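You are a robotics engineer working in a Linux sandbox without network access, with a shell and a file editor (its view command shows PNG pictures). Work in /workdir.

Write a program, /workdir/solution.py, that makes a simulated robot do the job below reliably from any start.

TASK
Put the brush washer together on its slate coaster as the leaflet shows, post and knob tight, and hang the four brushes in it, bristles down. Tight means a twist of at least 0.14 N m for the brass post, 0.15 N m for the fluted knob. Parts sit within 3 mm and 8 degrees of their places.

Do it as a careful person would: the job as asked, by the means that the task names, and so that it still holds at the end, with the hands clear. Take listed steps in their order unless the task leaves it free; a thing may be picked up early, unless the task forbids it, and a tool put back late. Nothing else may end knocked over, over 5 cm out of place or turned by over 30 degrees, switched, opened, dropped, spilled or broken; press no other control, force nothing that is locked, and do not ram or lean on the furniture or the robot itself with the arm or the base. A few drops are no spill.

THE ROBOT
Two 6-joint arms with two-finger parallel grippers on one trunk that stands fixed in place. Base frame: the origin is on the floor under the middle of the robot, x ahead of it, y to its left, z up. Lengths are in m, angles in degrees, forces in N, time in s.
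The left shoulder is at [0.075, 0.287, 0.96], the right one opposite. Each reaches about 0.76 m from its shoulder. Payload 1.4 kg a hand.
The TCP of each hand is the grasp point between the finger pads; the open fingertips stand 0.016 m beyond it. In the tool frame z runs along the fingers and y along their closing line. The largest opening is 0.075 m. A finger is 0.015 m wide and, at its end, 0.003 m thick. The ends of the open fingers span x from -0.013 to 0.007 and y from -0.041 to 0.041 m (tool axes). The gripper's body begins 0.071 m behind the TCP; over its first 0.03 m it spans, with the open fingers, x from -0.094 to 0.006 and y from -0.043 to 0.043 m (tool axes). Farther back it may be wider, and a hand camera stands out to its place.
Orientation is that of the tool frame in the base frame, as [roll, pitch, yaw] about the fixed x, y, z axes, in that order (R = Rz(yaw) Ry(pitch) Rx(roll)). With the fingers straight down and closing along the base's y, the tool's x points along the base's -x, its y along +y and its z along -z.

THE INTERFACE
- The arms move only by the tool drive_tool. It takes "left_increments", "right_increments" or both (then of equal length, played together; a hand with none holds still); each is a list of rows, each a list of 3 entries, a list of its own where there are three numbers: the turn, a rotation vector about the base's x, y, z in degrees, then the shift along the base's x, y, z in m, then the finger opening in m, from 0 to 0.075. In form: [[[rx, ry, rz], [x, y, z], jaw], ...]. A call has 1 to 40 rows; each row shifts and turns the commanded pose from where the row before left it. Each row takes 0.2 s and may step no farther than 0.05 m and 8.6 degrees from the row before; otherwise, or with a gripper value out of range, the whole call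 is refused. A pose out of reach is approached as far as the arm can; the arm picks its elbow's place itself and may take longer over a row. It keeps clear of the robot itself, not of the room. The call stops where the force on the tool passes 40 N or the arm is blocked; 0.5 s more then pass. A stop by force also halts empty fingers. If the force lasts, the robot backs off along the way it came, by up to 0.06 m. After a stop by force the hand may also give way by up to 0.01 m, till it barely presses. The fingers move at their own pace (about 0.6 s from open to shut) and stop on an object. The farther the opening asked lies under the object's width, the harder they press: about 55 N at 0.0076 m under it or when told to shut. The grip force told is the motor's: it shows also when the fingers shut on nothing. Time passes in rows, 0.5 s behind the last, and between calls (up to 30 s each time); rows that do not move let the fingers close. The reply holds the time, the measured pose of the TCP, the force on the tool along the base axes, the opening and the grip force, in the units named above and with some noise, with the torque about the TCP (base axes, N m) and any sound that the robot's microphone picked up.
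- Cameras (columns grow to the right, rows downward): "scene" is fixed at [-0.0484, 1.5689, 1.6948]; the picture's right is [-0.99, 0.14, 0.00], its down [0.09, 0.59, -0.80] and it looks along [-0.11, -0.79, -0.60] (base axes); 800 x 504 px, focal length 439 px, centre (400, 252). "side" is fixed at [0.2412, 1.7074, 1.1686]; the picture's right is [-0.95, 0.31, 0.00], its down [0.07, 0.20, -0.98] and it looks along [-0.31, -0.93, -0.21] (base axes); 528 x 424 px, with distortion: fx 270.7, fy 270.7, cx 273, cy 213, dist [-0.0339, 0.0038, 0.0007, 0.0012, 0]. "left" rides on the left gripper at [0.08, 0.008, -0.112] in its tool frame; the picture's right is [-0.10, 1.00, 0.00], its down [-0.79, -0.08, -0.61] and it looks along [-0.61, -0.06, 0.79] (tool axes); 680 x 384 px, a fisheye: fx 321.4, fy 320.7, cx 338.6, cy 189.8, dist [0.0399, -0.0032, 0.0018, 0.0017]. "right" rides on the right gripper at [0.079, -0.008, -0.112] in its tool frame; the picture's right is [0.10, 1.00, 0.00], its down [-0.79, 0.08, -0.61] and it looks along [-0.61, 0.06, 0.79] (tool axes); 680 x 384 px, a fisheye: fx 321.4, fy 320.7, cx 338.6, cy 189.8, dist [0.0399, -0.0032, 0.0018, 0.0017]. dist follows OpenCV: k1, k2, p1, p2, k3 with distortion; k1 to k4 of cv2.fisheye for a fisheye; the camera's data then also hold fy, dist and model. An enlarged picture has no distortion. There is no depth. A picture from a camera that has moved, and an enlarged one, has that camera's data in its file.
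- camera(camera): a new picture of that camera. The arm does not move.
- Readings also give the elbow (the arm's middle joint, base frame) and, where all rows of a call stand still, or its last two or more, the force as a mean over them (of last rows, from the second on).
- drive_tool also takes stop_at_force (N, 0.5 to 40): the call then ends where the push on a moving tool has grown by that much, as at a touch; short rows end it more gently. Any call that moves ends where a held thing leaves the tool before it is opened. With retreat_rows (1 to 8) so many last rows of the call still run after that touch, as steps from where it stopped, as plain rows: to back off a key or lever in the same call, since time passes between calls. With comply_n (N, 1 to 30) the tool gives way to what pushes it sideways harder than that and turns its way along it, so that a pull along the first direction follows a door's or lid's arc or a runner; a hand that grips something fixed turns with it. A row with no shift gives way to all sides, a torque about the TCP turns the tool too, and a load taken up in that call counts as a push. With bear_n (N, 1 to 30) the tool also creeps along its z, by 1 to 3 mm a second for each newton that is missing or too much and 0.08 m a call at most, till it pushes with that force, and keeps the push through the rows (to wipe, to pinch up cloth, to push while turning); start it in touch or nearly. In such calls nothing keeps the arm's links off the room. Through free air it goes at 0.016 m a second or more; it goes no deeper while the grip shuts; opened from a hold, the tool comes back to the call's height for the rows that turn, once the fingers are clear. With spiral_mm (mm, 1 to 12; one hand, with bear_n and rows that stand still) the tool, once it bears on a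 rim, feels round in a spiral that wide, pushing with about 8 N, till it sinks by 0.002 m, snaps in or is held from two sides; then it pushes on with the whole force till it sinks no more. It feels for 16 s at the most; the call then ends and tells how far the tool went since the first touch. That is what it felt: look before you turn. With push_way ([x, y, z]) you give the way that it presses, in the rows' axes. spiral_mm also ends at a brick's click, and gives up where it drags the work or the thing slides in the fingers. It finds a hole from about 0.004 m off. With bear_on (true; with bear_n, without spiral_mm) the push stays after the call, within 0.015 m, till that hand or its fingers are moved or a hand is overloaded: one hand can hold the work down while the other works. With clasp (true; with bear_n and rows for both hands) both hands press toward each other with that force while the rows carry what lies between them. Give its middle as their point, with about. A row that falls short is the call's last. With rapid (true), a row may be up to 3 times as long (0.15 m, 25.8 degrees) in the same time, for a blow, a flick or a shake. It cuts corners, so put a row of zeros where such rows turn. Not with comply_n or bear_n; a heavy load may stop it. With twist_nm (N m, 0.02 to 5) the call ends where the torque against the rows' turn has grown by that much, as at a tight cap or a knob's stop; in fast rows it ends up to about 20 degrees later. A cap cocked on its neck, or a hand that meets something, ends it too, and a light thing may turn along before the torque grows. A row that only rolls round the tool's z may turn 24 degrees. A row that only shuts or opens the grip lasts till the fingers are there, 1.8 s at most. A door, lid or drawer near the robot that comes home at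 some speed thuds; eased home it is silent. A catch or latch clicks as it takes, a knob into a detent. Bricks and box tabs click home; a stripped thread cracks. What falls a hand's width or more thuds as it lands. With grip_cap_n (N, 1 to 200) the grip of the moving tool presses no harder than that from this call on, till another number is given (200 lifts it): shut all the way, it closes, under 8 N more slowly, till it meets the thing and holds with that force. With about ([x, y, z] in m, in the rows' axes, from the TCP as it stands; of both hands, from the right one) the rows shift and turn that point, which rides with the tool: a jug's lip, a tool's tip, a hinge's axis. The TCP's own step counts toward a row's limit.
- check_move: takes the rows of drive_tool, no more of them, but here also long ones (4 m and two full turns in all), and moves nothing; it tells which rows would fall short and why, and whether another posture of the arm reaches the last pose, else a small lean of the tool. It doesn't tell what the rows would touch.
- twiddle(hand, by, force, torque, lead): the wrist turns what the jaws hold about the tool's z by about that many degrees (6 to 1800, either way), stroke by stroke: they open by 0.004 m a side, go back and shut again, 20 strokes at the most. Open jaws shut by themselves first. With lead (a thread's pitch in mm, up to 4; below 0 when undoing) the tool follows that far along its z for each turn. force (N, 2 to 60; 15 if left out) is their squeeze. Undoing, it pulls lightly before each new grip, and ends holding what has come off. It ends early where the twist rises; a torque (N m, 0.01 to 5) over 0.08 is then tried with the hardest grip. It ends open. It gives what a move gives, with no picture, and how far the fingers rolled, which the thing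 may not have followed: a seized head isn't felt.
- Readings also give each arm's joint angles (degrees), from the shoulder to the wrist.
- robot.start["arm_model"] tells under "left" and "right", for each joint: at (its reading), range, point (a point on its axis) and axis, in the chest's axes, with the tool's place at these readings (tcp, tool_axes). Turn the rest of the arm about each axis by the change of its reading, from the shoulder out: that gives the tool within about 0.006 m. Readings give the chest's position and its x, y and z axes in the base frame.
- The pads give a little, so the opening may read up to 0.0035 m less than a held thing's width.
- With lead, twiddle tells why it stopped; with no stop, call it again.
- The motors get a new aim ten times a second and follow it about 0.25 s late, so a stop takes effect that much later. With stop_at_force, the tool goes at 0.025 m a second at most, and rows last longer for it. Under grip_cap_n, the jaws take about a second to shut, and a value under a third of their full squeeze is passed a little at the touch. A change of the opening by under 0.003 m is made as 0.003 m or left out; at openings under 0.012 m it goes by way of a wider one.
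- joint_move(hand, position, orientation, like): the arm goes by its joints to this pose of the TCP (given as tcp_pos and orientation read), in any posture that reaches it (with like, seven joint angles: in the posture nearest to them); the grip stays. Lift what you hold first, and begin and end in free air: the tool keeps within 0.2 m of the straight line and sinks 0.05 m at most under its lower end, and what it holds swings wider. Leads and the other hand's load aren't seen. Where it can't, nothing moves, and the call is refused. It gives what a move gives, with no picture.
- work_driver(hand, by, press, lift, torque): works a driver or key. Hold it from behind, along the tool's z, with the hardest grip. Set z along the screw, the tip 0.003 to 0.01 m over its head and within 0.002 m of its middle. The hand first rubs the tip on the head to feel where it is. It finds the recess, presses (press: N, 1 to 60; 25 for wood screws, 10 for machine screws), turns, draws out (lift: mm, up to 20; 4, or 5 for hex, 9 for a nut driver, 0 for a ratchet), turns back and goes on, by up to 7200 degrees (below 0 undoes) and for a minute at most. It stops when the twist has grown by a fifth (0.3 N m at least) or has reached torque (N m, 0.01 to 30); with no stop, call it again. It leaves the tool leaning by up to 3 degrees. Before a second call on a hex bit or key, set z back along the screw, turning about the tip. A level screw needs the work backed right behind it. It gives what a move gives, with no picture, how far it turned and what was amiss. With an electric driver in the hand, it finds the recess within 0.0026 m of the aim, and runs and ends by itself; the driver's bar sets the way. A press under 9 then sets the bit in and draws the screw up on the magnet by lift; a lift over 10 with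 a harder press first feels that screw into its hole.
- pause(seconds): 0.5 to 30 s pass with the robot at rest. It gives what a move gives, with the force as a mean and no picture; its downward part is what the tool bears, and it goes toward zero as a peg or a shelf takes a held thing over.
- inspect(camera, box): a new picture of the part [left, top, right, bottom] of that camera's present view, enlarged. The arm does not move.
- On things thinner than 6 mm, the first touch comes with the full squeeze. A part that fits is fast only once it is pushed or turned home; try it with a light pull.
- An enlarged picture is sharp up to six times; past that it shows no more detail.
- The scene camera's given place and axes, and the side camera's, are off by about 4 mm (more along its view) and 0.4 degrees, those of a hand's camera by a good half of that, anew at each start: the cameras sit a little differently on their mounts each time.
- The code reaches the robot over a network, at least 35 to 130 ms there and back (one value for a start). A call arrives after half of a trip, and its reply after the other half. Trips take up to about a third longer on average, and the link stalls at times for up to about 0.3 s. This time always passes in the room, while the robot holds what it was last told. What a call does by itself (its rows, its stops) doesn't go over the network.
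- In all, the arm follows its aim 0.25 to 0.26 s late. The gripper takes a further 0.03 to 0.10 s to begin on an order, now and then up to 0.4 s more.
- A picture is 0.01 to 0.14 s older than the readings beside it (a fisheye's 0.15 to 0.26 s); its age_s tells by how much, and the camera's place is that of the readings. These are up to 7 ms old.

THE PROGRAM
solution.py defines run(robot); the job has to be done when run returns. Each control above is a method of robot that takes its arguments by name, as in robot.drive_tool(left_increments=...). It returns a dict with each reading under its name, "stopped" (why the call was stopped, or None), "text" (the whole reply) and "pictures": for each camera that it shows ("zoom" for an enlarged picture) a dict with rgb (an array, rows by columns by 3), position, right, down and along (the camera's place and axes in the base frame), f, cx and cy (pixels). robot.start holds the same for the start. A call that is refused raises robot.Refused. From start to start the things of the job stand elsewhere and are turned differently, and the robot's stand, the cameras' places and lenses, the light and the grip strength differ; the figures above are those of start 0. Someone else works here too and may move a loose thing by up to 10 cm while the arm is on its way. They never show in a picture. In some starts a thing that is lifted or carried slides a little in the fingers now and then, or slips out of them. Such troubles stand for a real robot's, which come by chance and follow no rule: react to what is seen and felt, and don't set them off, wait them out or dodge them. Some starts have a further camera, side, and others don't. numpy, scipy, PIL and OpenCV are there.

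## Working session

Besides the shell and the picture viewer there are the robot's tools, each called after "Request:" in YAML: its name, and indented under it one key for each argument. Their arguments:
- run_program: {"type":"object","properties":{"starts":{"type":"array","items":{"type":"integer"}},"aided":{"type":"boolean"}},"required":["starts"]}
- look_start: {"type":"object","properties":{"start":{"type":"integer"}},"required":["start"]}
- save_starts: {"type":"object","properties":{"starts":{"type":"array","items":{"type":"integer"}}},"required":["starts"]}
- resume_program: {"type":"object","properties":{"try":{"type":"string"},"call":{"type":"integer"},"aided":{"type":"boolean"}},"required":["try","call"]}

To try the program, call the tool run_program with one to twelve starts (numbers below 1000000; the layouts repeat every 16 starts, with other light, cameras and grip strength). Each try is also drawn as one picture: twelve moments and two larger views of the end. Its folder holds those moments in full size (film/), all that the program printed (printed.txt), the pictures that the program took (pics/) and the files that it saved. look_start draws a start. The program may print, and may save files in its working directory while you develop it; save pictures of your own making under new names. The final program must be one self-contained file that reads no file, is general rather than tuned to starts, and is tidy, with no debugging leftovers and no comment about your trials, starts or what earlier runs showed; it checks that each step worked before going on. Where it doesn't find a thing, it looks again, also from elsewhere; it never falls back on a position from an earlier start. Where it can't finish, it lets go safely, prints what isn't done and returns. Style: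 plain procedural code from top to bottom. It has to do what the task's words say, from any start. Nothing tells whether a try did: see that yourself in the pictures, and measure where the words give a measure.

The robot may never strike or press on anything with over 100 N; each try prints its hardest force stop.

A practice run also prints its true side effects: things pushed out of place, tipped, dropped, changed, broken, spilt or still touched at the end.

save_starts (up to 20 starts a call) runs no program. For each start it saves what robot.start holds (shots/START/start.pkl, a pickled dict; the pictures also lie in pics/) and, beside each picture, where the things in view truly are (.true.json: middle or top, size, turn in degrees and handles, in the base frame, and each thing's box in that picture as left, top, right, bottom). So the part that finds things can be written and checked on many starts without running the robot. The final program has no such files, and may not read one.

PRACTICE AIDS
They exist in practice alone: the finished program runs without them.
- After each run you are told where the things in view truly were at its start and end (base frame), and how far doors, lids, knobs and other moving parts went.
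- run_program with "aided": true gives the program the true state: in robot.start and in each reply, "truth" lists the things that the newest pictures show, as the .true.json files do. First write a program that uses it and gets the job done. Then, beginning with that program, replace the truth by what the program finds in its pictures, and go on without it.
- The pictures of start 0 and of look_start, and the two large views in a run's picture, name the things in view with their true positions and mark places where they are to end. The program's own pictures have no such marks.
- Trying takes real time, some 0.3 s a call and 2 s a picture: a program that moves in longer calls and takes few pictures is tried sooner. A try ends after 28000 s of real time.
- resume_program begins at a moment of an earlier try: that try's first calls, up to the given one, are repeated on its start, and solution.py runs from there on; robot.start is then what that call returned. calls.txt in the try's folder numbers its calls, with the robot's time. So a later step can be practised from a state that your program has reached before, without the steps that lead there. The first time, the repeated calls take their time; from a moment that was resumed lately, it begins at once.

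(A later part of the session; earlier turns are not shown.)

```bash
cd /workdir && ls && wc -l src/*.py && cat build.py && cat src/10_geometry.py src/20_filter.py src/30_shapes.py
```

```text
_e.py
build.py
calib1.py
calib2.py
dev
e1.py
e2.py
e3.py
e4.py
e5.py
e6.py
ed.py
finger.py
kin_explore.py
lay.py
lg
lib.py
lib0.py
m.png
m2.png
m3.png
mont.py
names.py
o0.txt
o1.txt
off.py
pics
rec0.pkl
rec1.pkl
refine.py
runs
shape.py
shape2.py
shots
sm
solution.py
src
start0
t.py
t10.py
t11.py
t12.py
t13.py
t14.py
t15.py
t2.py
t3.py
t4.py
t5.py
t6.py
t7.py
t8.py
t9.py
tmp
  222 src/10_geometry.py
  161 src/20_filter.py
  148 src/30_shapes.py
  287 src/40_vision.py
  102 src/45_clearance.py
  199 src/50_motion.py
  181 src/55_finding.py
  171 src/60_handling.py
  273 src/62_placing.py
  139 src/70_screwing.py
   81 src/80_main.py
  112 src/90_dev.py
 2076 total
import sys,glob,re,base64,zlib
final=len(sys.argv)>1 and sys.argv[1]=='final'
out=''
files=sorted(glob.glob('src/[0-8]*.py'))
for f in files: out+=open(f).read()
if final:
    out=''.join(l for l in out.splitlines(True) if not l.rstrip().endswith('# dev'))
else:
    out+=open('src/90_dev.py').read()
    open('lib.py','w').write(out)
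    for f in sys.argv[1:]:
        if f.endswith('.pkl'): out+='\n\nBLOB = %r\n'%base64.b64encode(zlib.compress(open(f,'rb').read()))
        else: out+='\n\n'+open(f).read()
open('solution.py','w').write(out)
compile(out,'solution.py','exec')
"""Puts the brush washer together on its coaster and hangs the four brushes in it.

The hand cameras measure every part by fitting its outline.  One Kalman filter holds the poses of the
parts together with the errors of both arms and cameras, so each picture also calibrates the robot.
Lengths are in metres and angles in degrees, but for the part drawings, which are in millimetres.
"""
import copy
import itertools
import re
import time

import cv2
import numpy as np
from scipy.linalg import block_diag
from scipy.spatial import ConvexHull

MM = 0.001
TABLE = 0.74
UP = np.array([0.0, 0.0, 1.0])
SIDE = {"left": 1, "right": -1}
OTHER = {"left": "right", "right": "left"}
BRUSHES = ["brush %d" % number for number in (1, 2, 3, 4)]
STEPS = ["pot", "sieve", "post", "holder", "knob"] + BRUSHES
S = {}


class Trouble(Exception):
    """A step could not be done."""


# ---------------------------------------------------------------- geometry

def vec(*values):
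    return np.array(values, float)


def norm(v):
    return float(np.linalg.norm(v))


def unit(v):
    return np.asarray(v) / (norm(v) + 1e-12)


def skew(v):
    return np.array([[0, -v[2], v[1]], [v[2], 0, -v[0]], [-v[1], v[0], 0]])


def rot(v):
    return cv2.Rodrigues(np.asarray(v, float))[0]


def rotvec(R):
    v = vec(R[2, 1] - R[1, 2], R[0, 2] - R[2, 0], R[1, 0] - R[0, 1]) / 2
    if np.trace(R) < 0:
        return cv2.Rodrigues(np.ascontiguousarray(R))[0].ravel()
    return unit(v) * np.arctan2(norm(v), (np.trace(R) - 1) / 2) if norm(v) > 1e-6 else v


def rx(a):
    return rot([np.radians(a), 0, 0])


def ry(a):
    return rot([0, np.radians(a), 0])


def rz(a):
    return rot([0, 0, np.radians(a)])


def frame(R=np.eye(3), p=(0, 0, 0)):
    T = np.eye(4)
    T[:3, :3], T[:3, 3] = R, p
    return T


def shift(x=0.0, y=0.0, z=0.0):
    return frame(p=(x, y, z))


def inv(T):
    return frame(T[:3, :3].T, -T[:3, :3].T @ T[:3, 3])


def apply(T, points):
    return np.asarray(points) @ T[:3, :3].T + T[:3, 3]


def expo(y):
    return frame(rot(y[:3]), y[3:])


def logo(T):
    return np.append(rotvec(T[:3, :3]), T[:3, 3])


def adjoint(T):
    A = np.zeros((6, 6))
    A[:3, :3] = A[3:, 3:] = T[:3, :3]
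    A[3:, :3] = skew(T[:3, 3]) @ T[:3, :3]
    return A


def turn_about(point, R):
    return frame(R, point - R @ point)


def swing(a, b):
    """The shortest turn that takes direction a to direction b."""
    axis = np.cross(a, b)
    return rot(unit(axis) * np.arctan2(norm(axis), np.dot(a, b)))


def angle(a, b):
    return float(np.degrees(np.arctan2(norm(np.cross(a, b)), np.dot(a, b))))


def heading(v):
    return float(np.degrees(np.arctan2(v[1], v[0])))


def wrap(a, period=360):
    return (a + period / 2) % period - period / 2


def between(A, B, t):
    R = rot(t * rotvec(B[:3, :3] @ A[:3, :3].T)) @ A[:3, :3]
    return frame(R, A[:3, 3] + t * (B[:3, 3] - A[:3, 3]))


def cost(option):
    return option[0]


def matrix_root(P):
    values, vectors = np.linalg.eigh(P)
    return vectors * np.sqrt(np.maximum(values, 0))


def spread(degrees, millimetres):
    """Standard deviations of a pose, from one number or three for its turn and for its place."""
    return np.append(np.radians(degrees) * np.ones(3), np.asarray(millimetres) * MM * np.ones(3))


# ---------------------------------------------------------------- the arm

DOWN = np.diag([-1.0, 1.0, -1.0])
LOW = vec(-148, -88, 2, -88, 2, -118)
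HIGH = vec(173, 118, 175, 88, 178, 118)
UPPER_ARM, FOREARM, WRIST_DROP, HAND = 0.264, vec(0.245, 0, 0.06), 0.074, vec(0.044, 0, 0.1663)
FOREARM_RISE = heading(FOREARM[[0, 2]])


def arm_base(hand):
    return vec(0.06, 0.3 * SIDE[hand], 0.96)


def azimuth(hand, point):
    return heading(point - arm_base(hand))


def attitude(yaw, tilt):
    """Fingers down, then tipped forward by tilt and turned to point along yaw."""
    return rz(yaw) @ ry(-tilt) @ DOWN


def chain(hand, q):
    """A point and the axis of each joint, and the pose of the tool."""
    side = SIDE[hand]
    R1 = rz(-side * q[0])
    R2, R3, R4 = R1 @ ry(q[1]), R1 @ ry(q[1] + q[2] - 90), R1 @ ry(q[1] + q[2] + q[3] - 180)
    R5 = R4 @ rx(side * (q[4] - 90))
    R6 = R5 @ rz(side * q[5]) @ DOWN
    shoulder = arm_base(hand) + 0.02 * R1[:, 0]
    elbow = shoulder + UPPER_ARM * R2[:, 2]
    wrist = elbow + R3 @ FOREARM
    centre = wrist - WRIST_DROP * R4[:, 2]
    points = np.array([arm_base(hand), shoulder, elbow, wrist, centre, centre])
    axes = np.array([-side * UP, R1[:, 1], R1[:, 1], R1[:, 1], side * R4[:, 0], side * R5[:, 2]])
    return points, axes, frame(R6, centre + R6 @ HAND)


def joints(hand, T):
    """The joint angles for a pose of the tool; out of reach, those of the stretched arm."""
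    side = SIDE[hand]
    centre = apply(T, -HAND) - arm_base(hand)
    back = rz(-heading(centre))
    M = back @ T[:3, :3] @ DOWN
    pitch, lean, roll = np.degrees([np.arctan2(M[0, 2], M[2, 2]), np.arcsin(np.clip(-M[1, 2], -1, 1)),
                                    np.arctan2(M[1, 0], M[1, 1])])
    wrist = back @ centre + WRIST_DROP * ry(pitch)[:, 2] - vec(0.02, 0, 0)
    fore = norm(FOREARM)
    bend = np.arccos(np.clip((wrist @ wrist - UPPER_ARM ** 2 - fore ** 2) / (2 * UPPER_ARM * fore), -1, 1))
    q2 = np.degrees(np.arctan2(wrist[0], wrist[2])
                    - np.arctan2(fore * np.sin(bend), UPPER_ARM + fore * np.cos(bend)))
    q3 = np.degrees(bend) + FOREARM_RISE
    return vec(-side * heading(centre), q2, q3, pitch + 180 - q2 - q3, 90 + side * lean, side * roll)


def posture(hand, T):
    """The joint angles that the arm reads when its tool truly is at T."""
    return joints(hand, inv(S[hand]["mounting"]) @ T) + S[hand]["bias"]


def slack(hand, T):
    """How many degrees the arm keeps from its joint limits and from awkward postures at this pose."""
    q = posture(hand, T)
    return min((q - LOW).min(), (HIGH - q).min(), (q[2] - FOREARM_RISE - 20) * 0.6, 162 - q[2], 72 - abs(q[4] - 90),
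               q[1] + 45)


def weight_torques(points, axes, T):
    """Roughly what each joint bears of the arm's weight, in N m."""
    centres = np.array([(points[1] + points[2]) / 2, (points[2] + points[3]) / 2, points[3], points[4],
                        apply(T, vec(-0.039, 0, -0.086))])
    masses = vec(1.47, 0.98, 0.46, 0.35, 0.7)
    torques = np.zeros(6)
    for j in range(1, 6):
        lever = masses[j - 1:] @ (centres[j - 1:] - points[j])
        torques[j] = 9.81 * (lever[0] * axes[j][1] - lever[1] * axes[j][0])
    return torques


# ---------------------------------------------------------------- what is known of arms and things

OFFSET, PLAY, SAG, GAIN, BASE, FLANGE = (slice(i, i + 6) for i in range(0, 36, 6))
PLAY_SPREAD = np.radians([0.17, 0.1, 0.1, 0.15, 0.25, 0.25])
ARM_SPREAD = np.concatenate([np.radians([0.8, 0.7, 0.8, 2.5, 2.2, 2.0]), PLAY_SPREAD,
                             np.radians([0, 0.08, 0.25, 0.6, 0.8, 0]), np.radians(np.full(6, 0.35)),
                             spread([0.4, 1.0, 0.4], [10, 8, 5]), spread(0.8, 2)])
MID_POSTURE, MID_TORQUE = vec(0, 30, 90, 50, 90, 0), vec(0, 9, 5.4, 0.5, 0, 0)
THINGS = {}


def new_states(sigma):
    n = len(S["x"])
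    S["x"] = np.append(S["x"], np.zeros(len(sigma)))
    S["P"] = np.pad(S["P"], (0, len(sigma)))
    S["P"][n:, n:] = np.diag(sigma ** 2)
    return slice(n, n + len(sigma))


def mounting(hand):
    """How the arm's foot stands off its nominal place."""
    base = frame(p=arm_base(hand))
    return base @ expo(S["x"][S[hand]["states"]][BASE]) @ inv(base)


def true_tool(hand, read):
    """Where the tool truly is when it reads so, and how that depends on the arm's states."""
    x = S["x"][S[hand]["states"]]
    q = joints(hand, read)
    points, axes, nominal = chain(hand, q)
    load, bend = weight_torques(points, axes, nominal) - MID_TORQUE, np.radians(q - MID_POSTURE)
    points, axes, T = chain(hand, q + np.degrees(x[OFFSET] + x[PLAY] + x[SAG] * load + x[GAIN] * bend))
    T = mounting(hand) @ T @ inv(nominal) @ read @ expo(x[FLANGE])
    screws = adjoint(mounting(hand)) @ np.hstack([axes, np.cross(points, axes)]).T
    return T, np.hstack([screws, screws, screws * load, screws * bend, adjoint(frame(p=arm_base(hand))), adjoint(T)])


def reading_for(hand, T):
    """What the tool reads when it truly is at T."""
    read = T
    for _ in range(4):
        read = read @ inv(true_tool(hand, read)[0]) @ T
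    return read


def pose_and_slopes(name):
    J = np.zeros((6, len(S["x"])))
    if name is None:
        return np.eye(4), J
    if name in SIDE:
        T, J[:, S[name]["states"]] = true_tool(name, S[name]["read"])
        return T, J
    thing = THINGS[name]
    T, J = pose_and_slopes(thing["on"])
    T = T @ thing["at"] @ expo(S["x"][thing["states"]])
    J[:, thing["states"]] += adjoint(T)
    return T, J


def pose(name):
    return pose_and_slopes(name)[0]


def put(name, on, at, sigma):
    """Forgets where a thing was and takes it to sit at a pose on another (None: the room)."""
    if name not in THINGS:
        THINGS[name] = {"states": new_states(sigma)}
    k = THINGS[name]["states"]
    THINGS[name].update(on=on, at=at, lost=False)
    S["x"][k] = S["P"][k, :] = S["P"][:, k] = 0
    S["P"][k, k] = np.diag(sigma ** 2)


def known(name):
    """Whether the place of a thing, and of all that it rests on, is known."""
    return name is None or name in SIDE or name in THINGS and not THINGS[name]["lost"] and known(THINGS[name]["on"])


def remembered():
    return copy.deepcopy((S["x"], S["P"], THINGS))


def recall(memory):
    S["x"], S["P"], things = copy.deepcopy(memory)
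    THINGS.clear()
    THINGS.update(things)


def attach(name, on):
    """From now on the thing moves with another; what is known of its pose is kept."""
    (T, J), (carrier, carrier_slopes) = pose_and_slopes(name), pose_and_slopes(on)
    k = THINGS[name]["states"]
    F = np.eye(len(S["x"]))
    F[k] = adjoint(inv(T)) @ (J - carrier_slopes)
    S["P"] = F @ S["P"] @ F.T
    S["x"][k] = 0
    THINGS[name].update(on=on, at=inv(carrier) @ T)


def loosen(name, sigma, about=None):
    """Allows for the thing having moved, by sigma in its own axes or in those of the pose about."""
    k = THINGS[name]["states"]
    A = np.eye(6) if about is None else adjoint(inv(pose(name)) @ about)
    S["P"][k, k] += (A * sigma ** 2) @ A.T


def pin(H, sigma):
    """Takes the quantities with the slopes H to be right as they stand, to within sigma."""
    S["P"] -= S["P"] @ H.T @ np.linalg.solve(H @ S["P"] @ H.T + sigma ** 2 * np.eye(len(H)), H @ S["P"])


def anchor_room():
    """No picture tells where the room's origin is, so it is tied to the mean of the arms' feet."""
    H = np.zeros((3, len(S["x"])))
    for hand, side in SIDE.items():
        slopes = H[:, S[hand]["states"]]
        slopes[:, BASE][:, 2:5] = np.eye(3)
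        slopes[0, OFFSET][0] = -side
    pin(H, 0.1 * MM)


def relative(names, viewer):
    """The poses of things in a viewer's frame and their slopes, each in the thing's own axes."""
    V, viewer_slopes = pose_and_slopes(viewer)
    both = [pose_and_slopes(name) for name in names]
    return [inv(V) @ T for T, _ in both], np.vstack([adjoint(inv(T)) @ (J - viewer_slopes) for T, J in both])


def fuse(names, viewer, measured, floor, left):
    """Takes in relative poses that were fitted under the filter's own prior, widened by floor.

    The model is only roughly linear, so a tenth of each correction is kept as doubt.
    """
    before = S["x"].copy()
    for _ in range(4):
        expected, G = relative(names, viewer)
        P = S["P"] + np.diag((0.1 * (S["x"] - before)) ** 2)
        prior = G @ P @ G.T + floor
        gain = np.linalg.solve(prior, G @ P).T
        miss = np.concatenate([logo(inv(a) @ b) for a, b in zip(expected, measured)])
        S["x"] = before + gain @ (miss + G @ (S["x"] - before))
    P -= gain @ (prior - left) @ gain.T
    S["P"] = (P + P.T) / 2


def note_reading(hand, read):
    """A joint that moves may take up its play anew, and the model holds less well far from where it was."""
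    arm = S[hand]
    moved = abs(joints(hand, read) - joints(hand, arm["read"]))
    kept = np.exp(-np.maximum(moved - 0.05, 0) / 1.5 - moved.max() / 15)
    k = np.arange(len(S["x"]))[arm["states"]]
    play = k[PLAY]
    S["x"][play] *= kept
    S["P"][play, :] *= kept[:, None]
    S["P"][:, play] *= kept
    S["P"][play, play] += PLAY_SPREAD ** 2 * (1 - kept ** 2)
    S["P"][k, k] += (ARM_SPREAD * 0.03) ** 2 * min(moved.max() / 60, 1)
    arm["read"], arm["mounting"] = read, mounting(hand)
    arm["bias"] = np.clip(joints(hand, read) - joints(hand, inv(arm["mounting"]) @ pose(hand)), -6, 6)


# ---------------------------------------------------------------- drawings of the parts (mm)

def turned(profile, tubes, x=0, y=0, smooth=()):
    """A turned part: the corners (radius, height) of its profile, and tubes (inner, outer, foot, top) as its body."""
    return {"circles": [(x, y, r, z) for i, (r, z) in enumerate(profile) if i not in smooth],
            "cones": [(x, y, *a, *b) for a, b in zip(profile, profile[1:]) if b[1] > a[1]],
            "tubes": [(x, y, *tube) for tube in tubes], "lines": []}


def joined(*shapes):
    return {key: [item for shape in shapes for item in shape.get(key, [])]
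            for key in ("circles", "cones", "tubes", "lines")}


def stud(foot, top):
    return turned([(3.88, foot), (3.85, top - 11), (3.75, top - 1.65), (3, top)],
                  [(0, 3.9, foot, top - 1.6), (0, 3, foot, top)])


def hexagon(radius, foot, top):
    corners = [(radius * np.cos(a), radius * np.sin(a)) for a in np.radians(np.arange(7) * 60)]
    return {"lines": [((*a, top), (*b, top)) for a, b in zip(corners, corners[1:])]
            + [((*a, foot), (*b, foot)) for a, b in zip(corners, corners[1:])]
            + [((*a, foot), (*a, top)) for a in corners[:6]], "tubes": [(0, 0, 0, radius * 0.93, foot, top)]}


RINGS = [(28, 0), (0, 28), (-28, 0), (0, -28)]
SHAPES = {
    "coaster": turned([(68, 1), (68, 16), (66, 23), (49, 23), (47, 16)],
                      [(0, 68, 0, 16), (49, 66, 0, 23)]),
    "pot": joined(turned([(46, 1.8), (46, 56), (42.9, 56), (42.9, 4)], [(43, 46, 0, 56), (0, 46, 0, 4)]), stud(4, 55)),
    "sieve": turned([(40.5, 0), (40.5, 9), (9, 9), (9, 40), (4.5, 40)], [(0, 40.5, 0, 9), (4.5, 9, 0, 40)]),
    "post": joined(hexagon(8.97, 0, 52), stud(52, 85)),
    "block": turned([], [(11, 25, 0, 24)]),
    "holder": joined(turned([(11, 0), (11, 22), (4.5, 22)], [(4.5, 11, 0, 22)], smooth=[0]),
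                     *[turned([(10.5, 0), (10.5, 10), (6, 10)], [(5.5, 10.5, 0, 10)], x, y) for x, y in RINGS],
                     {"tubes": [(x * 0.52, y * 0.52, 0, 5, 0, 9) for x, y in RINGS]}),
    "knob": turned([(4, 0), (13, 0), (13, 13), (12, 17)], [(0, 13, 0, 13), (0, 12, 0, 17)]),
    "brush": turned([(0.5, 0), (3.65, 12), (3.8, 22.5), (4.55, 53), (4.55, 76), (6.4, 76), (6.4, 115), (4, 166)],
                    [(0, 3.7, 12, 53), (0, 4.55, 53, 76), (0, 6.4, 76, 115), (0, 5, 115, 140), (0, 4, 140, 170)],
                    smooth=[0, 1, 6, 7]),
}
SYMMETRY = {"post": 60, "holder": 90}
FINGER_CORNERS = np.array([[5.3, 2.7, 15.8], [5.7, 7.5, -12], [5.7, 20, -42], [4.7, 0.2, 15.9], [-6.7, 0.1, 15.1],
                           [-25.1, 0.4, -7.7], [-53.6, 2.7, -38]])
FINGER_EDGES = [(0, 1), (1, 2), (3, 4), (4, 5), (5, 6), (0, 3)]
FINGER_BLOCKS = [[(x, y, z) for z, back, thick in levels for x in (6.8, back) for y in (-0.7, thick)]
                 for levels in (((17, -7.5, 3.6), (-12, -31, 8.5)), ((-12, -31, 8.5), (-42, -61, 22)),
                                ((-42, -61, 22), (-72, -96, 26)))]
BODY_BLOCKS = [list(itertools.product((-95, 7), (-45, 45), (-84, -58))),
               list(itertools.product((-76, -12), (-32, 32), (-200, -84)))]
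FINGER_FACES = [np.unique(ConvexHull(block).equations.round(6), axis=0) for block in FINGER_BLOCKS]
BODY_FACES = [np.unique(ConvexHull(block).equations.round(6), axis=0) for block in BODY_BLOCKS]


def kind(name):
    return name.split()[0]


def shape_of(name):
    if kind(name) == "fingers":
        half = S[THINGS[name]["on"]]["width"] / MM / 2
        return joined({"lines": [tuple((FINGER_CORNERS[i] + [0, half, 0]) * [1, side, 1] for i in edge)
                                 for side in (1, -1) for edge in FINGER_EDGES]})
    return SHAPES[kind(name)]


def outline(shape, eye, step):
    """Points and tangents along the edges of a shape and along its sides as seen from eye."""
    points, tangents, lines = [], [], list(shape["lines"])
    for x, y, r, z in shape["circles"]:
        a = np.linspace(0, 2 * np.pi, int(max(8, 2 * np.pi * r / step)), endpoint=False)
        points.append(np.stack([x + r * np.cos(a), y + r * np.sin(a), z + 0 * a], 1))
        tangents.append(np.stack([-np.sin(a), np.cos(a), 0 * a], 1))
    for x, y, r0, z0, r1, z1 in shape["cones"]:
        cosine = (r0 + (r1 - r0) / (z1 - z0) * (eye[2] - z0)) / (np.hypot(eye[0] - x, eye[1] - y) + 1e-9)
        if abs(cosine) < 1:
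            for a in np.arctan2(eye[1] - y, eye[0] - x) + np.arccos(cosine) * vec(-1, 1):
                lines.append([(x + r * np.cos(a), y + r * np.sin(a), z) for r, z in ((r0, z0), (r1, z1))])
    for a, b in lines:
        way = np.subtract(b, a)
        count = int(max(1, norm(way) / step))
        points.append(a + np.outer((np.arange(count) + 0.5) / count, way))
        tangents.append(np.tile(unit(way), (count, 1)))
    return np.concatenate(points), np.concatenate(tangents)


def behind_tubes(tubes, points, eye, shrink):
    ray = eye - points
    rise = np.where(abs(ray[:, 2]) < 1e-9, 1e-9, ray[:, 2])
    flat = ray[:, 0] ** 2 + ray[:, 1] ** 2 + 1e-9
    hidden = np.zeros(len(points), bool)
    for x, y, inner, outer, foot, top in tubes:
        ends = (foot + shrink - points[:, 2]) / rise, (top - shrink - points[:, 2]) / rise
        px, py = points[:, 0] - x, points[:, 1] - y
        nearest = -(px * ray[:, 0] + py * ray[:, 1]) / flat
        miss = (px * px + py * py) / flat - nearest ** 2
        half = np.sqrt(np.maximum((outer - shrink) ** 2 / flat - miss, 0))
        enter = np.maximum(np.maximum(np.minimum(*ends), 0), nearest - half)
        leave = np.minimum(np.minimum(np.maximum(*ends), 1), nearest + half)
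        half = np.sqrt(np.maximum((inner + shrink) ** 2 / flat - miss, 0)) if inner else -1
        hidden |= (leave > enter) & ((enter < nearest - half) | (leave > nearest + half))
    return hidden


def behind_block(faces, points, eye):
    height, slope = points @ faces[:, :3].T + faces[:, 3], (eye - points) @ faces[:, :3].T + 1e-12
    enter = np.where(slope < 0, -height / slope, 0).max(1)
    leave = np.where(slope > 0, -height / slope, 1).min(1)
    return np.minimum(leave, 1) > np.maximum(enter, 0)


def behind_hand(points, eye, width):
    """Which points a hand hides; all in its tool frame, in mm."""
    hidden = np.zeros(len(points), bool)
    for faces in BODY_FACES:
        hidden |= behind_block(faces, points, eye)
    for side, faces in itertools.product((1, -1), FINGER_FACES):
        hidden |= behind_block(faces, *(v * [1, side, 1] - [0, width / 2, 0] for v in (points, eye)))
    return hidden


def unhidden(points, scene, shrink):
    """Which points no thing hides; the points and the scene's poses are in the camera's frame."""
    shown = np.ones(len(points), bool)
    for name, Z in scene.items():
        local = apply(inv(Z), points[shown]) / MM, inv(Z)[:3, 3] / MM
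        if kind(name) == "fingers":
            shown[shown] = ~behind_hand(*local, S[THINGS[name]["on"]]["width"] / MM)
        else:
            shown[shown] = ~behind_tubes(shape_of(name)["tubes"], *local, shrink)
    return shown


def visible_outline(name, scene, step):
    """The part of a thing's outline that nothing hides."""
    Z, shape = scene[name], shape_of(name)
    eye = inv(Z)[:3, 3] / MM
    points, tangents = outline(shape, eye, step)
    if kind(name) == "fingers":
        inner = abs(points[:, 1]) < abs(points[:, 1]).min() + 3
        shown = ~inner | (points[:, 2] > 15.5) | ((points[:, 1] - eye[1]) * np.sign(points[:, 1]) > 3)
    else:
        shown = ~behind_tubes(shape["tubes"], points, eye, 0.35)
        shown[shown] = unhidden(apply(Z, points[shown] * MM), {key: Y for key, Y in scene.items() if key != name}, 0.2)
    return points[shown] * MM, tangents[shown]
```

```bash
cd /workdir && cat src/40_vision.py src/45_clearance.py
```

```text
# ---------------------------------------------------------------- measuring in pictures

SLIDE = spread([0.15, 3, 0.15], [2, 0, 2])
PICTURE_DELAY = 0.3


def pixels(pic, points):
    """Where points of the camera's frame fall in its picture."""
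    if pic.get("model") == "fisheye":
        r = np.hypot(points[..., 0], points[..., 1]) + 1e-12
        t, k = np.arctan2(r, points[..., 2]), pic["dist"]
        scale = t * np.polyval([k[3], k[2], k[1], k[0], 1], t * t) / r
    else:
        scale = 1 / np.maximum(points[..., 2], 1e-3)
    return np.stack([pic["cx"] - 0.5 + pic["f"] * scale * points[..., 0],
                     pic["cy"] - 0.5 + pic.get("fy", pic["f"]) * scale * points[..., 1]], -1)


def inside(pic, u, border=4):
    return ((u > border) & (u < vec(*pic["rgb"].shape[1::-1]) - 1 - border)).all(-1)


def sample(image, u, how=cv2.INTER_LINEAR):
    u = u.astype(np.float32)
    return cv2.remap(image, u[..., 0], u[..., 1], how)


def prepared(pic):
    """Adds the picture's smoothed and log brightness, its grain, and a field that tells which way its edges run."""
    pic = dict(pic, soft=cv2.GaussianBlur(pic["rgb"].astype(np.float32) + 20, (0, 0), 0.9))
    pic["log"] = np.log(pic["soft"])
    gx, gy = cv2.Sobel(pic["log"], -1, 1, 0) / 8, cv2.Sobel(pic["log"], -1, 0, 1) / 8
    xx, xy, yy = (gx * gx).sum(2), (gx * gy).sum(2), (gy * gy).sum(2)
    pic["grain"] = max(0.004, float(np.sqrt(np.median(xx + yy))))
    pic["field"] = np.dstack([xx - yy, 2 * xy]) / (xx + yy + (3 * pic["grain"]) ** 2)[..., None]
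    return pic


def projected(pic, Z, points, tangents):
    """Pixels and normals of the outline points in the picture, and their slopes by the thing's pose."""
    seen = apply(Z, points)
    u = pixels(pic, seen)
    keep = inside(pic, u) & (seen[:, 2] > 0.01)
    seen, u, points, tangents = seen[keep], u[keep], points[keep], tangents[keep]
    D = np.stack([(pixels(pic, seen + 1e-5 * Z[:3, i]) - u) / 1e-5 for i in range(3)], -1)
    along = np.einsum("nij,nj->ni", D, tangents)
    normals = along[:, ::-1] * [-1, 1] / (np.linalg.norm(along, axis=1, keepdims=True) + 1e-9)
    return u, normals, np.concatenate([np.cross(points[:, None], D), D], -1)


def outline_step(pic, Z):
    return norm(Z[:3, 3]) / MM * (2 / pic["f"] + 0.6 / 321)


def edges_in(pic, name, scene):
    return projected(pic, scene[name], *visible_outline(name, scene, outline_step(pic, scene[name])))


def edge_votes(field, u, normals):
    v = sample(field, u)
    return v[..., 0] * (normals[:, 0] ** 2 - normals[:, 1] ** 2) + v[..., 1] * 2 * normals[:, 0] * normals[:, 1]


def nearest_edges(pic, u, normals, reach):
    """How far along each normal the likeliest edge lies, and how far it can be trusted."""
    steps = np.arange(-np.ceil(reach) - 2, np.ceil(reach) + 2.01, 0.5)
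    along = normals[:, ::-1] * [1, -1]
    profile = sum(sample(pic["soft"], (u + side * along)[:, None] + steps[:, None] * normals[:, None], cv2.INTER_CUBIC)
                  for side in (-1.5, 0, 1.5))
    profile /= profile.mean(1, keepdims=True) + 1
    slope, steps = np.linalg.norm(profile[:, 2:] - profile[:, :-2], axis=2), steps[2:-2]
    a, b, c = slope[:, :-2], slope[:, 1:-1], slope[:, 2:]
    merit = ((b >= a) & (b > c)) * b / (b + 6 * pic["grain"]) * np.exp(-(steps / reach) ** 2)
    pick = np.arange(len(u)), merit.argmax(1)
    a, b, c = a[pick], b[pick], c[pick]
    trust = (merit[pick] > 0) * b ** 4 / (b ** 4 + (1.8 * pic["grain"]) ** 4)
    return (steps[pick[1]] + 0.25 * (a - c) / np.minimum(a - 2 * b + c, -1e-9)) * (trust > 0), trust


def rough_fit(pic, u, normals, slopes, prior):
    """Searches the few ways in which the outline may lie far off; gives the step and what stays open."""
    root = matrix_root(prior)
    _, size, ways = np.linalg.svd(np.einsum("ni,nij->nj", normals, slopes) @ root / np.sqrt(len(u)), False)
    count = min(3, int((size > 1.2).sum()))
    if count == 0:
        return np.zeros(6), 0.0
    few = slice(None, None, len(u) // 250 + 1)
    ways, step = root @ ways[:count].T, max(1.0, (np.prod(7 * size[:count]) / 12000) ** (1 / count))
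    best, span = np.zeros(count), 3.5 * size[:count]
    for _ in range(2):
        axes = [np.arange(-np.ceil(s / step), np.ceil(s / step) + 1) * step / k for s, k in zip(span, size)]
        grid = best + np.stack(np.meshgrid(*axes), -1).reshape(-1, count)
        moved = u[few] + np.einsum("nij,gj->gni", slopes[few] @ ways, grid)
        votes = edge_votes(cv2.GaussianBlur(pic["field"], (0, 0), 0.9 * step), moved, normals[few]).mean(1)
        best = grid[(votes * np.exp(-0.02 * (grid ** 2).sum(1))).argmax()]
        span, step = np.full(count, 2 * step), max(1.0, step / 2.5)
    return ways @ best, step + (size[count] if count < len(size) else 0)


def fit(pic, names, scene, prior, y):
    """Fits the outlines of things together, from a first guess y; gives their poses and how well each matches."""
    scene, start = dict(scene), [scene[name] for name in names]
    blocks = [slice(6 * i, 6 * i + 6) for i in range(len(names))]
    doubt, reach, zoom = prior * (0.15 if y.any() else 1), 0.0, pic["f"] / 321

    def place():
        for name, Z, k in zip(names, start, blocks):
            scene[name] = Z @ expo(y[k])

    place()
    for name, k in zip(names, blocks):
        u, normals, slopes = edges_in(pic, name, scene)
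        if len(u) > 15:
            step, vague = rough_fit(pic, u, normals, slopes, doubt[k, k])
            A = np.einsum("ni,nij->nj", normals, slopes) / np.sqrt(len(u)) / 2
            gain = doubt[:, k] @ np.linalg.inv(np.eye(6) + A.T @ A @ doubt[k, k]) @ A.T @ A
            y = y + doubt[:, k] @ np.linalg.solve(doubt[k, k], step)
            doubt, reach = doubt - gain @ doubt[k], max(reach, vague)
            place()
    last = 1.2 + 0.15 * zoom
    first = min(12, last + 1 + 1.5 * reach)
    for turn, reach in enumerate(np.append(np.geomspace(first, last, 7), [last, last])):
        if turn % 4 == 0:
            outlines = [visible_outline(name, scene, outline_step(pic, scene[name])) for name in names]
        rows, match = [], {}
        dev = {}  # dev
        for name, k, line in zip(names, blocks, outlines):
            u, normals, slopes = projected(pic, scene[name], *line)
            off, trust = nearest_edges(pic, u, normals, reach) if len(u) else (np.zeros(0), np.zeros(0))
            A = np.zeros((len(u), len(y)))
            A[:, k] = np.einsum("ni,nij->nj", normals, slopes)
            rows.append((A, off, trust))
            good = trust * (abs(off) < 0.6 * last)
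            match[name] = float(good.mean()) if len(u) > 25 else 0.0
            dev[name] = (u, good)  # dev
        A, off, trust = (np.concatenate(column) for column in zip(*rows))
        step = np.zeros(len(y))
        for _ in range(4):
            weight = trust / (1 + ((off - A @ step) / (0.35 * reach)) ** 2) / (0.6 + 0.15 * zoom) ** 2
            H = A.T @ (A * weight[:, None])
            doubt = prior @ np.linalg.inv(np.eye(len(y)) + H @ prior)
            step = doubt @ (A.T @ (weight * off) + H @ y) - y
        y = y + step
        place()
    surprise = float(y @ np.linalg.solve(prior, y))
    DEV["points"] = dev  # dev
    return {"poses": [scene[name] for name in names], "doubt": doubt, "match": match,
            "surprise": surprise, "dev": dev,  # dev
            "merit": sum(match.values()) - surprise / 200}


def scene_from(hand):
    view = inv(pose("camera " + hand))
    return {name: view @ pose(name) for name in THINGS if kind(name) != "camera" and known(name)}


def drawing_error(Z):
    """What a fit may be off by however sharp the picture: a little turn and shift, more along the view."""
    sight = inv(Z)[:3, 3]
    floor = np.diag(spread(0.06, 0.04) ** 2)
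    floor[3:, 3:] += np.outer(sight, sight) * 0.002 ** 2
    return floor


def best_fit(hand, pic, names, tries=6):
    """Fits things where the filter expects them and, till all match well, from other poses that it allows."""
    expected, G = relative(names, "camera " + hand)
    floor = block_diag(*map(drawing_error, expected))
    prior, scene, results = G @ S["P"] @ G.T + floor, scene_from(hand), []
    for attempt in range(tries):
        guess = matrix_root(prior) @ np.random.default_rng(attempt).normal(size=len(prior)) * (attempt > 0)
        results.append(dict(fit(pic, names, scene, prior, guess), floor=floor))
        if min(results[-1]["match"].values()) > 0.72:
            break
    dump_case(hand, pic, names, results)  # dev
    return max(results, key=lambda result: result["merit"])


def in_view(hand, pic, name):
    return known(name) and len(edges_in(pic, name, scene_from(hand))[0]) > 25


def measure(hand, pic, names, tries=6):
    """Updates the filter with those things that the picture shows where they may be; gives how well each matches."""
    names = [name for name in names if in_view(hand, pic, name)]
    held = [name for name in names if THINGS[name]["on"] in SIDE and name in STEPS]
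    while names:
        result = best_fit(hand, pic, names, tries)
        show(hand, pic, names, result)  # dev
        worst = min(names, key=result["match"].get)
        if held and (result["match"][held[0]] < 0.68 or result["surprise"] > 45):
            loosen(held[0], 2 * SLIDE, pose(THINGS[held[0]]["on"]))
            held = []
        elif result["match"][worst] > 0.53:
            fuse(names, "camera " + hand, result["poses"], result["floor"], result["doubt"])
            against_truth(names)  # dev
            return result["match"]
        else:
            names.remove(worst)
    return {}


def measure_turn(hand, pic, name):
    """Measures a part of known place that may be turned any way about its axis."""
    def merit(turn):
        THINGS[name]["at"] = at @ frame(rz(turn))
        return best_fit(hand, pic, [name], 1)["merit"] if in_view(hand, pic, name) else 0

    before, at = remembered(), THINGS[name]["at"]
    loosen(name, spread([0, 0, 5], 0))
    merit(max(wrap(np.arange(0, SYMMETRY[name], 10), SYMMETRY[name]), key=merit))
    seen = measure(hand, pic, [name])
    if not seen:
        recall(before)
    return seen


def measure_parts(hand, pic, names):
    """Measures parts together, and then singly those that were missed; those that aren't round may have turned."""
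    seen = measure(hand, pic, names)
    for name in [name for name in names if name not in seen]:
        if name in SYMMETRY:
            seen.update(measure_turn(hand, pic, name))
        elif len(names) > 1:
            seen.update(measure(hand, pic, [name]))
    return seen


def camera_pose(pic):
    u, _, vt = np.linalg.svd(np.stack([pic["right"], pic["down"], pic["along"]], 1))
    return frame(u @ vt, pic["position"])


def take_picture(hand, points=None):
    """The hand camera's whole view, or an enlarged part of it around some points of the room."""
    time.sleep(PICTURE_DELAY)
    if points is None:
        reply = S["robot"].camera(camera=hand)
    else:
        u = pixels(S[hand]["lens"], apply(inv(pose("camera " + hand)), points))
        low, high = np.clip(u.min(0), 0, [680, 384]), np.clip(u.max(0), 0, [680, 384])
        size = int(np.clip((high - low).max() + 14, 114, 380))
        corner = np.clip((low + high - size) / 2, 0, vec(680, 384) - size).astype(int)
        reply = S["robot"].inspect(camera=hand, box=[int(v) for v in (*corner, *(corner + size))])
    pic = reply["pictures"][hand if points is None else "zoom"]
    DEV["truth"] = reply.get("truth")  # dev
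    note_reading(hand, camera_pose(pic) @ inv(S[hand]["mount"]))
    return prepared(pic)


def extent(name, at, margin=0.0):
    """Points that enclose a thing at a pose."""
    a = np.radians(np.arange(0, 360, 45))
    points = [(x + (r + margin) * np.cos(t), y + (r + margin) * np.sin(t), z)
              for x, y, _, r, foot, top in shape_of(name)["tubes"] for z in (foot - margin, top + margin) for t in a]
    return apply(at, np.array(points) * MM)


def doubt_of(name, viewer):
    """By how much the place of a thing may be off as a viewer sees it (one standard deviation)."""
    G = relative([name], viewer)[1][3:]
    return float(np.sqrt(np.linalg.eigvalsh(G @ S["P"] @ G.T)[-1]))


def close_up(hand, name):
    return take_picture(hand, extent(name, pose(name), 3 + 2 * doubt_of(name, "camera " + hand) / MM))


def look(hand, name):
    """Measures a thing in an enlarged picture; gives how well it matches, 0 if it isn't seen."""
    return measure_parts(hand, close_up(hand, name), [name]).get(name, 0.0)


def look_widely(hand, name, allowances, about):
    """Looks for a thing that may have moved, allowing for ever more till it matches well; tells if it is seen."""
    before, results = remembered(), []
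    for sigma in allowances:
        recall(before)
        loosen(name, sigma, about)
        results.append((look(hand, name) - 0.04 * len(results), remembered()))
        if cost(results[-1]) > 0.74:
            break
    match, memory = max(results, key=cost)
    recall(memory if match > 0.6 else before)
    return match > 0.6


# ---------------------------------------------------------------- keeping clear

def beads(corners, step, radius=0.0):
    """Balls (x, y, z, radius) along a line through corners."""
    points = np.concatenate([np.linspace(a, b, int(norm(np.subtract(b, a)) / step) + 1, endpoint=False)
                             for a, b in zip(corners, corners[1:])] + [corners[-1:]])
    return np.column_stack([points, np.full(len(points), radius)])


FINGER_SIDE = [(6, 24, -66), (6, 24, -50), (6, 13, -29), (6, 7.5, -12), (6, 2.7, 16), (-7, 2.7, 16), (-28, 8, -8),
               (-45, 13, -27), (-66, 20, -43), (-94, 24, -52), (-94, 24, -66)]
FINGER_BALLS = np.concatenate([beads(FINGER_SIDE, 7), beads([(x, 0, z) for x, _, z in FINGER_SIDE], 7),
                               beads([(-82, 12, -59), (-6, 12, -59)], 13, 12)]) * MM
BODY_BALLS = np.concatenate([
    beads([(x, y, -81) for x, y in ((-83, -33), (-83, 33), (-5, 33), (-5, -33), (-83, -33))], 17, 12),
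    beads([(-44, 0, -100), (-44, 0, -172)], 19, 31), beads([(-5, 0, -123), (65, 0, -123)], 15, 9),
    [[-80, 0, -98, 18], [86, 0, -118, 24]]]) * MM
# Where it has the choice, a hand stays this side of x = NEAR, since the leaflet stands at the back of the table.
NEAR = 0.52
BAR_FRONT, BAR_FOOT, BAR_TOP, MAST_RADIUS = 0.163, 0.826, 0.892, 0.035


def moved_balls(T, balls):
    return np.column_stack([apply(T, balls[:, :3]), balls[:, 3]])


def hand_balls(T, jaw):
    finger = FINGER_BALLS + [0, jaw / 2, 0, 0]
    return moved_balls(T, np.concatenate([BODY_BALLS, finger, finger * [1, -1, 1, 1]]))


def link_balls(hand, T):
    """The upper arm with its foot, and the forearm with the wrist."""
    points, axes, _ = chain(hand, joints(hand, T))
    bend, motor = (points[2] + points[3]) / 2 + 0.02 * UP, points[4] + 0.065 * SIDE[hand] * axes[4]
    return (beads([points[0] - 0.06 * UP, points[1], points[2]], 0.04, 0.042),
            np.concatenate([beads([points[2], bend, points[3]], 0.04, 0.044),
                            beads([points[3], motor, points[4]], 0.03, 0.037)]))


def thing_balls(name, T):
    balls = []
    for x, y, _, r, foot, top in shape_of(name)["tubes"]:
        if r > 8:
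            a = np.linspace(0, 2 * np.pi, int(r / 2) + 4)
            balls += [np.column_stack([x + r * np.cos(a), y + r * np.sin(a), z + 0 * a, 0 * a]) for z in (foot, top)]
        else:
            balls.append(beads([(x, y, foot), (x, y, top)], 8, r))
    return moved_balls(T, np.concatenate(balls) * MM)


def gap_between(a, b):
    return float((np.linalg.norm(a[:, None, :3] - b[:, :3], axis=2) - a[:, 3:] - b[:, 3]).min())


def gap_to_thing(balls, name, T):
    if np.linalg.norm(balls[:, :3] - T[:3, 3], axis=1).min() > 0.25:
        return 0.1
    p = apply(inv(T), balls[:, :3])
    x, y, inner, outer, foot, top = (np.array(shape_of(name)["tubes"]) * MM).T[:, :, None]
    r = np.hypot(p[:, 0] - x, p[:, 1] - y)
    across = np.maximum(r - outer, np.where(inner > 0.02, inner - r, -1))
    along = np.maximum(foot - p[:, 2], p[:, 2] - top)
    gap = np.hypot(np.maximum(across, 0), np.maximum(along, 0)) + np.minimum(np.maximum(across, along), 0)
    return float((gap - balls[:, 3]).min())


def surroundings(hand, without=(), other_arm=True):
    """What a hand has to keep clear of: the poses of the parts and the balls of the other arm."""
    other = OTHER[hand]
    things = {name: pose(name) for name, thing in THINGS.items() if kind(name) in SHAPES
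              and (name == "coaster" or not thing["lost"]) and name not in (*without, S[hand]["holds"])}
    arm = np.concatenate([hand_balls(pose(other), 0.075)[::3], moved_balls(pose(other), BODY_BALLS),
                          *link_balls(other, pose(other))])
    return {"things": things, "arm": arm if other_arm else None}


def gap_to_trunk(balls):
    """The gap to the bar that carries the arms, and to the mast on it."""
    bar = np.max([balls[:, 0] - BAR_FRONT, balls[:, 2] - BAR_TOP, BAR_FOOT - balls[:, 2]], axis=0)
    return float((np.minimum(bar, np.hypot(balls[:, 0], balls[:, 1]) - MAST_RADIUS) - balls[:, 3]).min())


def clearance(hand, T, jaw, room, load=None):
    """The least gap that the hand at T and its load (balls) leave to anything, and to poses where it got stuck."""
    balls, (upper, fore) = hand_balls(T, jaw), link_balls(hand, T)
    body, as_read = balls[:len(BODY_BALLS)], chain(hand, posture(hand, T))[2] @ inv(T)
    gaps = [gap_between(balls, upper) - 0.005, gap_between(body[-1:], fore), gap_to_trunk(moved_balls(as_read, balls))]
    gaps += [max(norm((T - B)[:3, 3]), norm((T - B)[:3, :3]) / 20) - 0.02 for B in S[hand]["barred"]]
    balls = np.concatenate([balls, fore] + ([] if load is None else [moved_balls(T, load)]))
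    gaps += [(balls[:, 2] - balls[:, 3]).min() - TABLE, gap_to_trunk(balls)]
    gaps += [gap_to_thing(balls, name, at) for name, at in room["things"].items()]
    if room["arm"] is not None:
        gaps.append(gap_between(np.concatenate([body, balls[len(body)::6], fore]), room["arm"]) - 0.02)
    return min(gaps)


def load_of(hand):
    name = S[hand]["holds"]
    return thing_balls(name, inv(pose(hand)) @ pose(name)) if name else None
```

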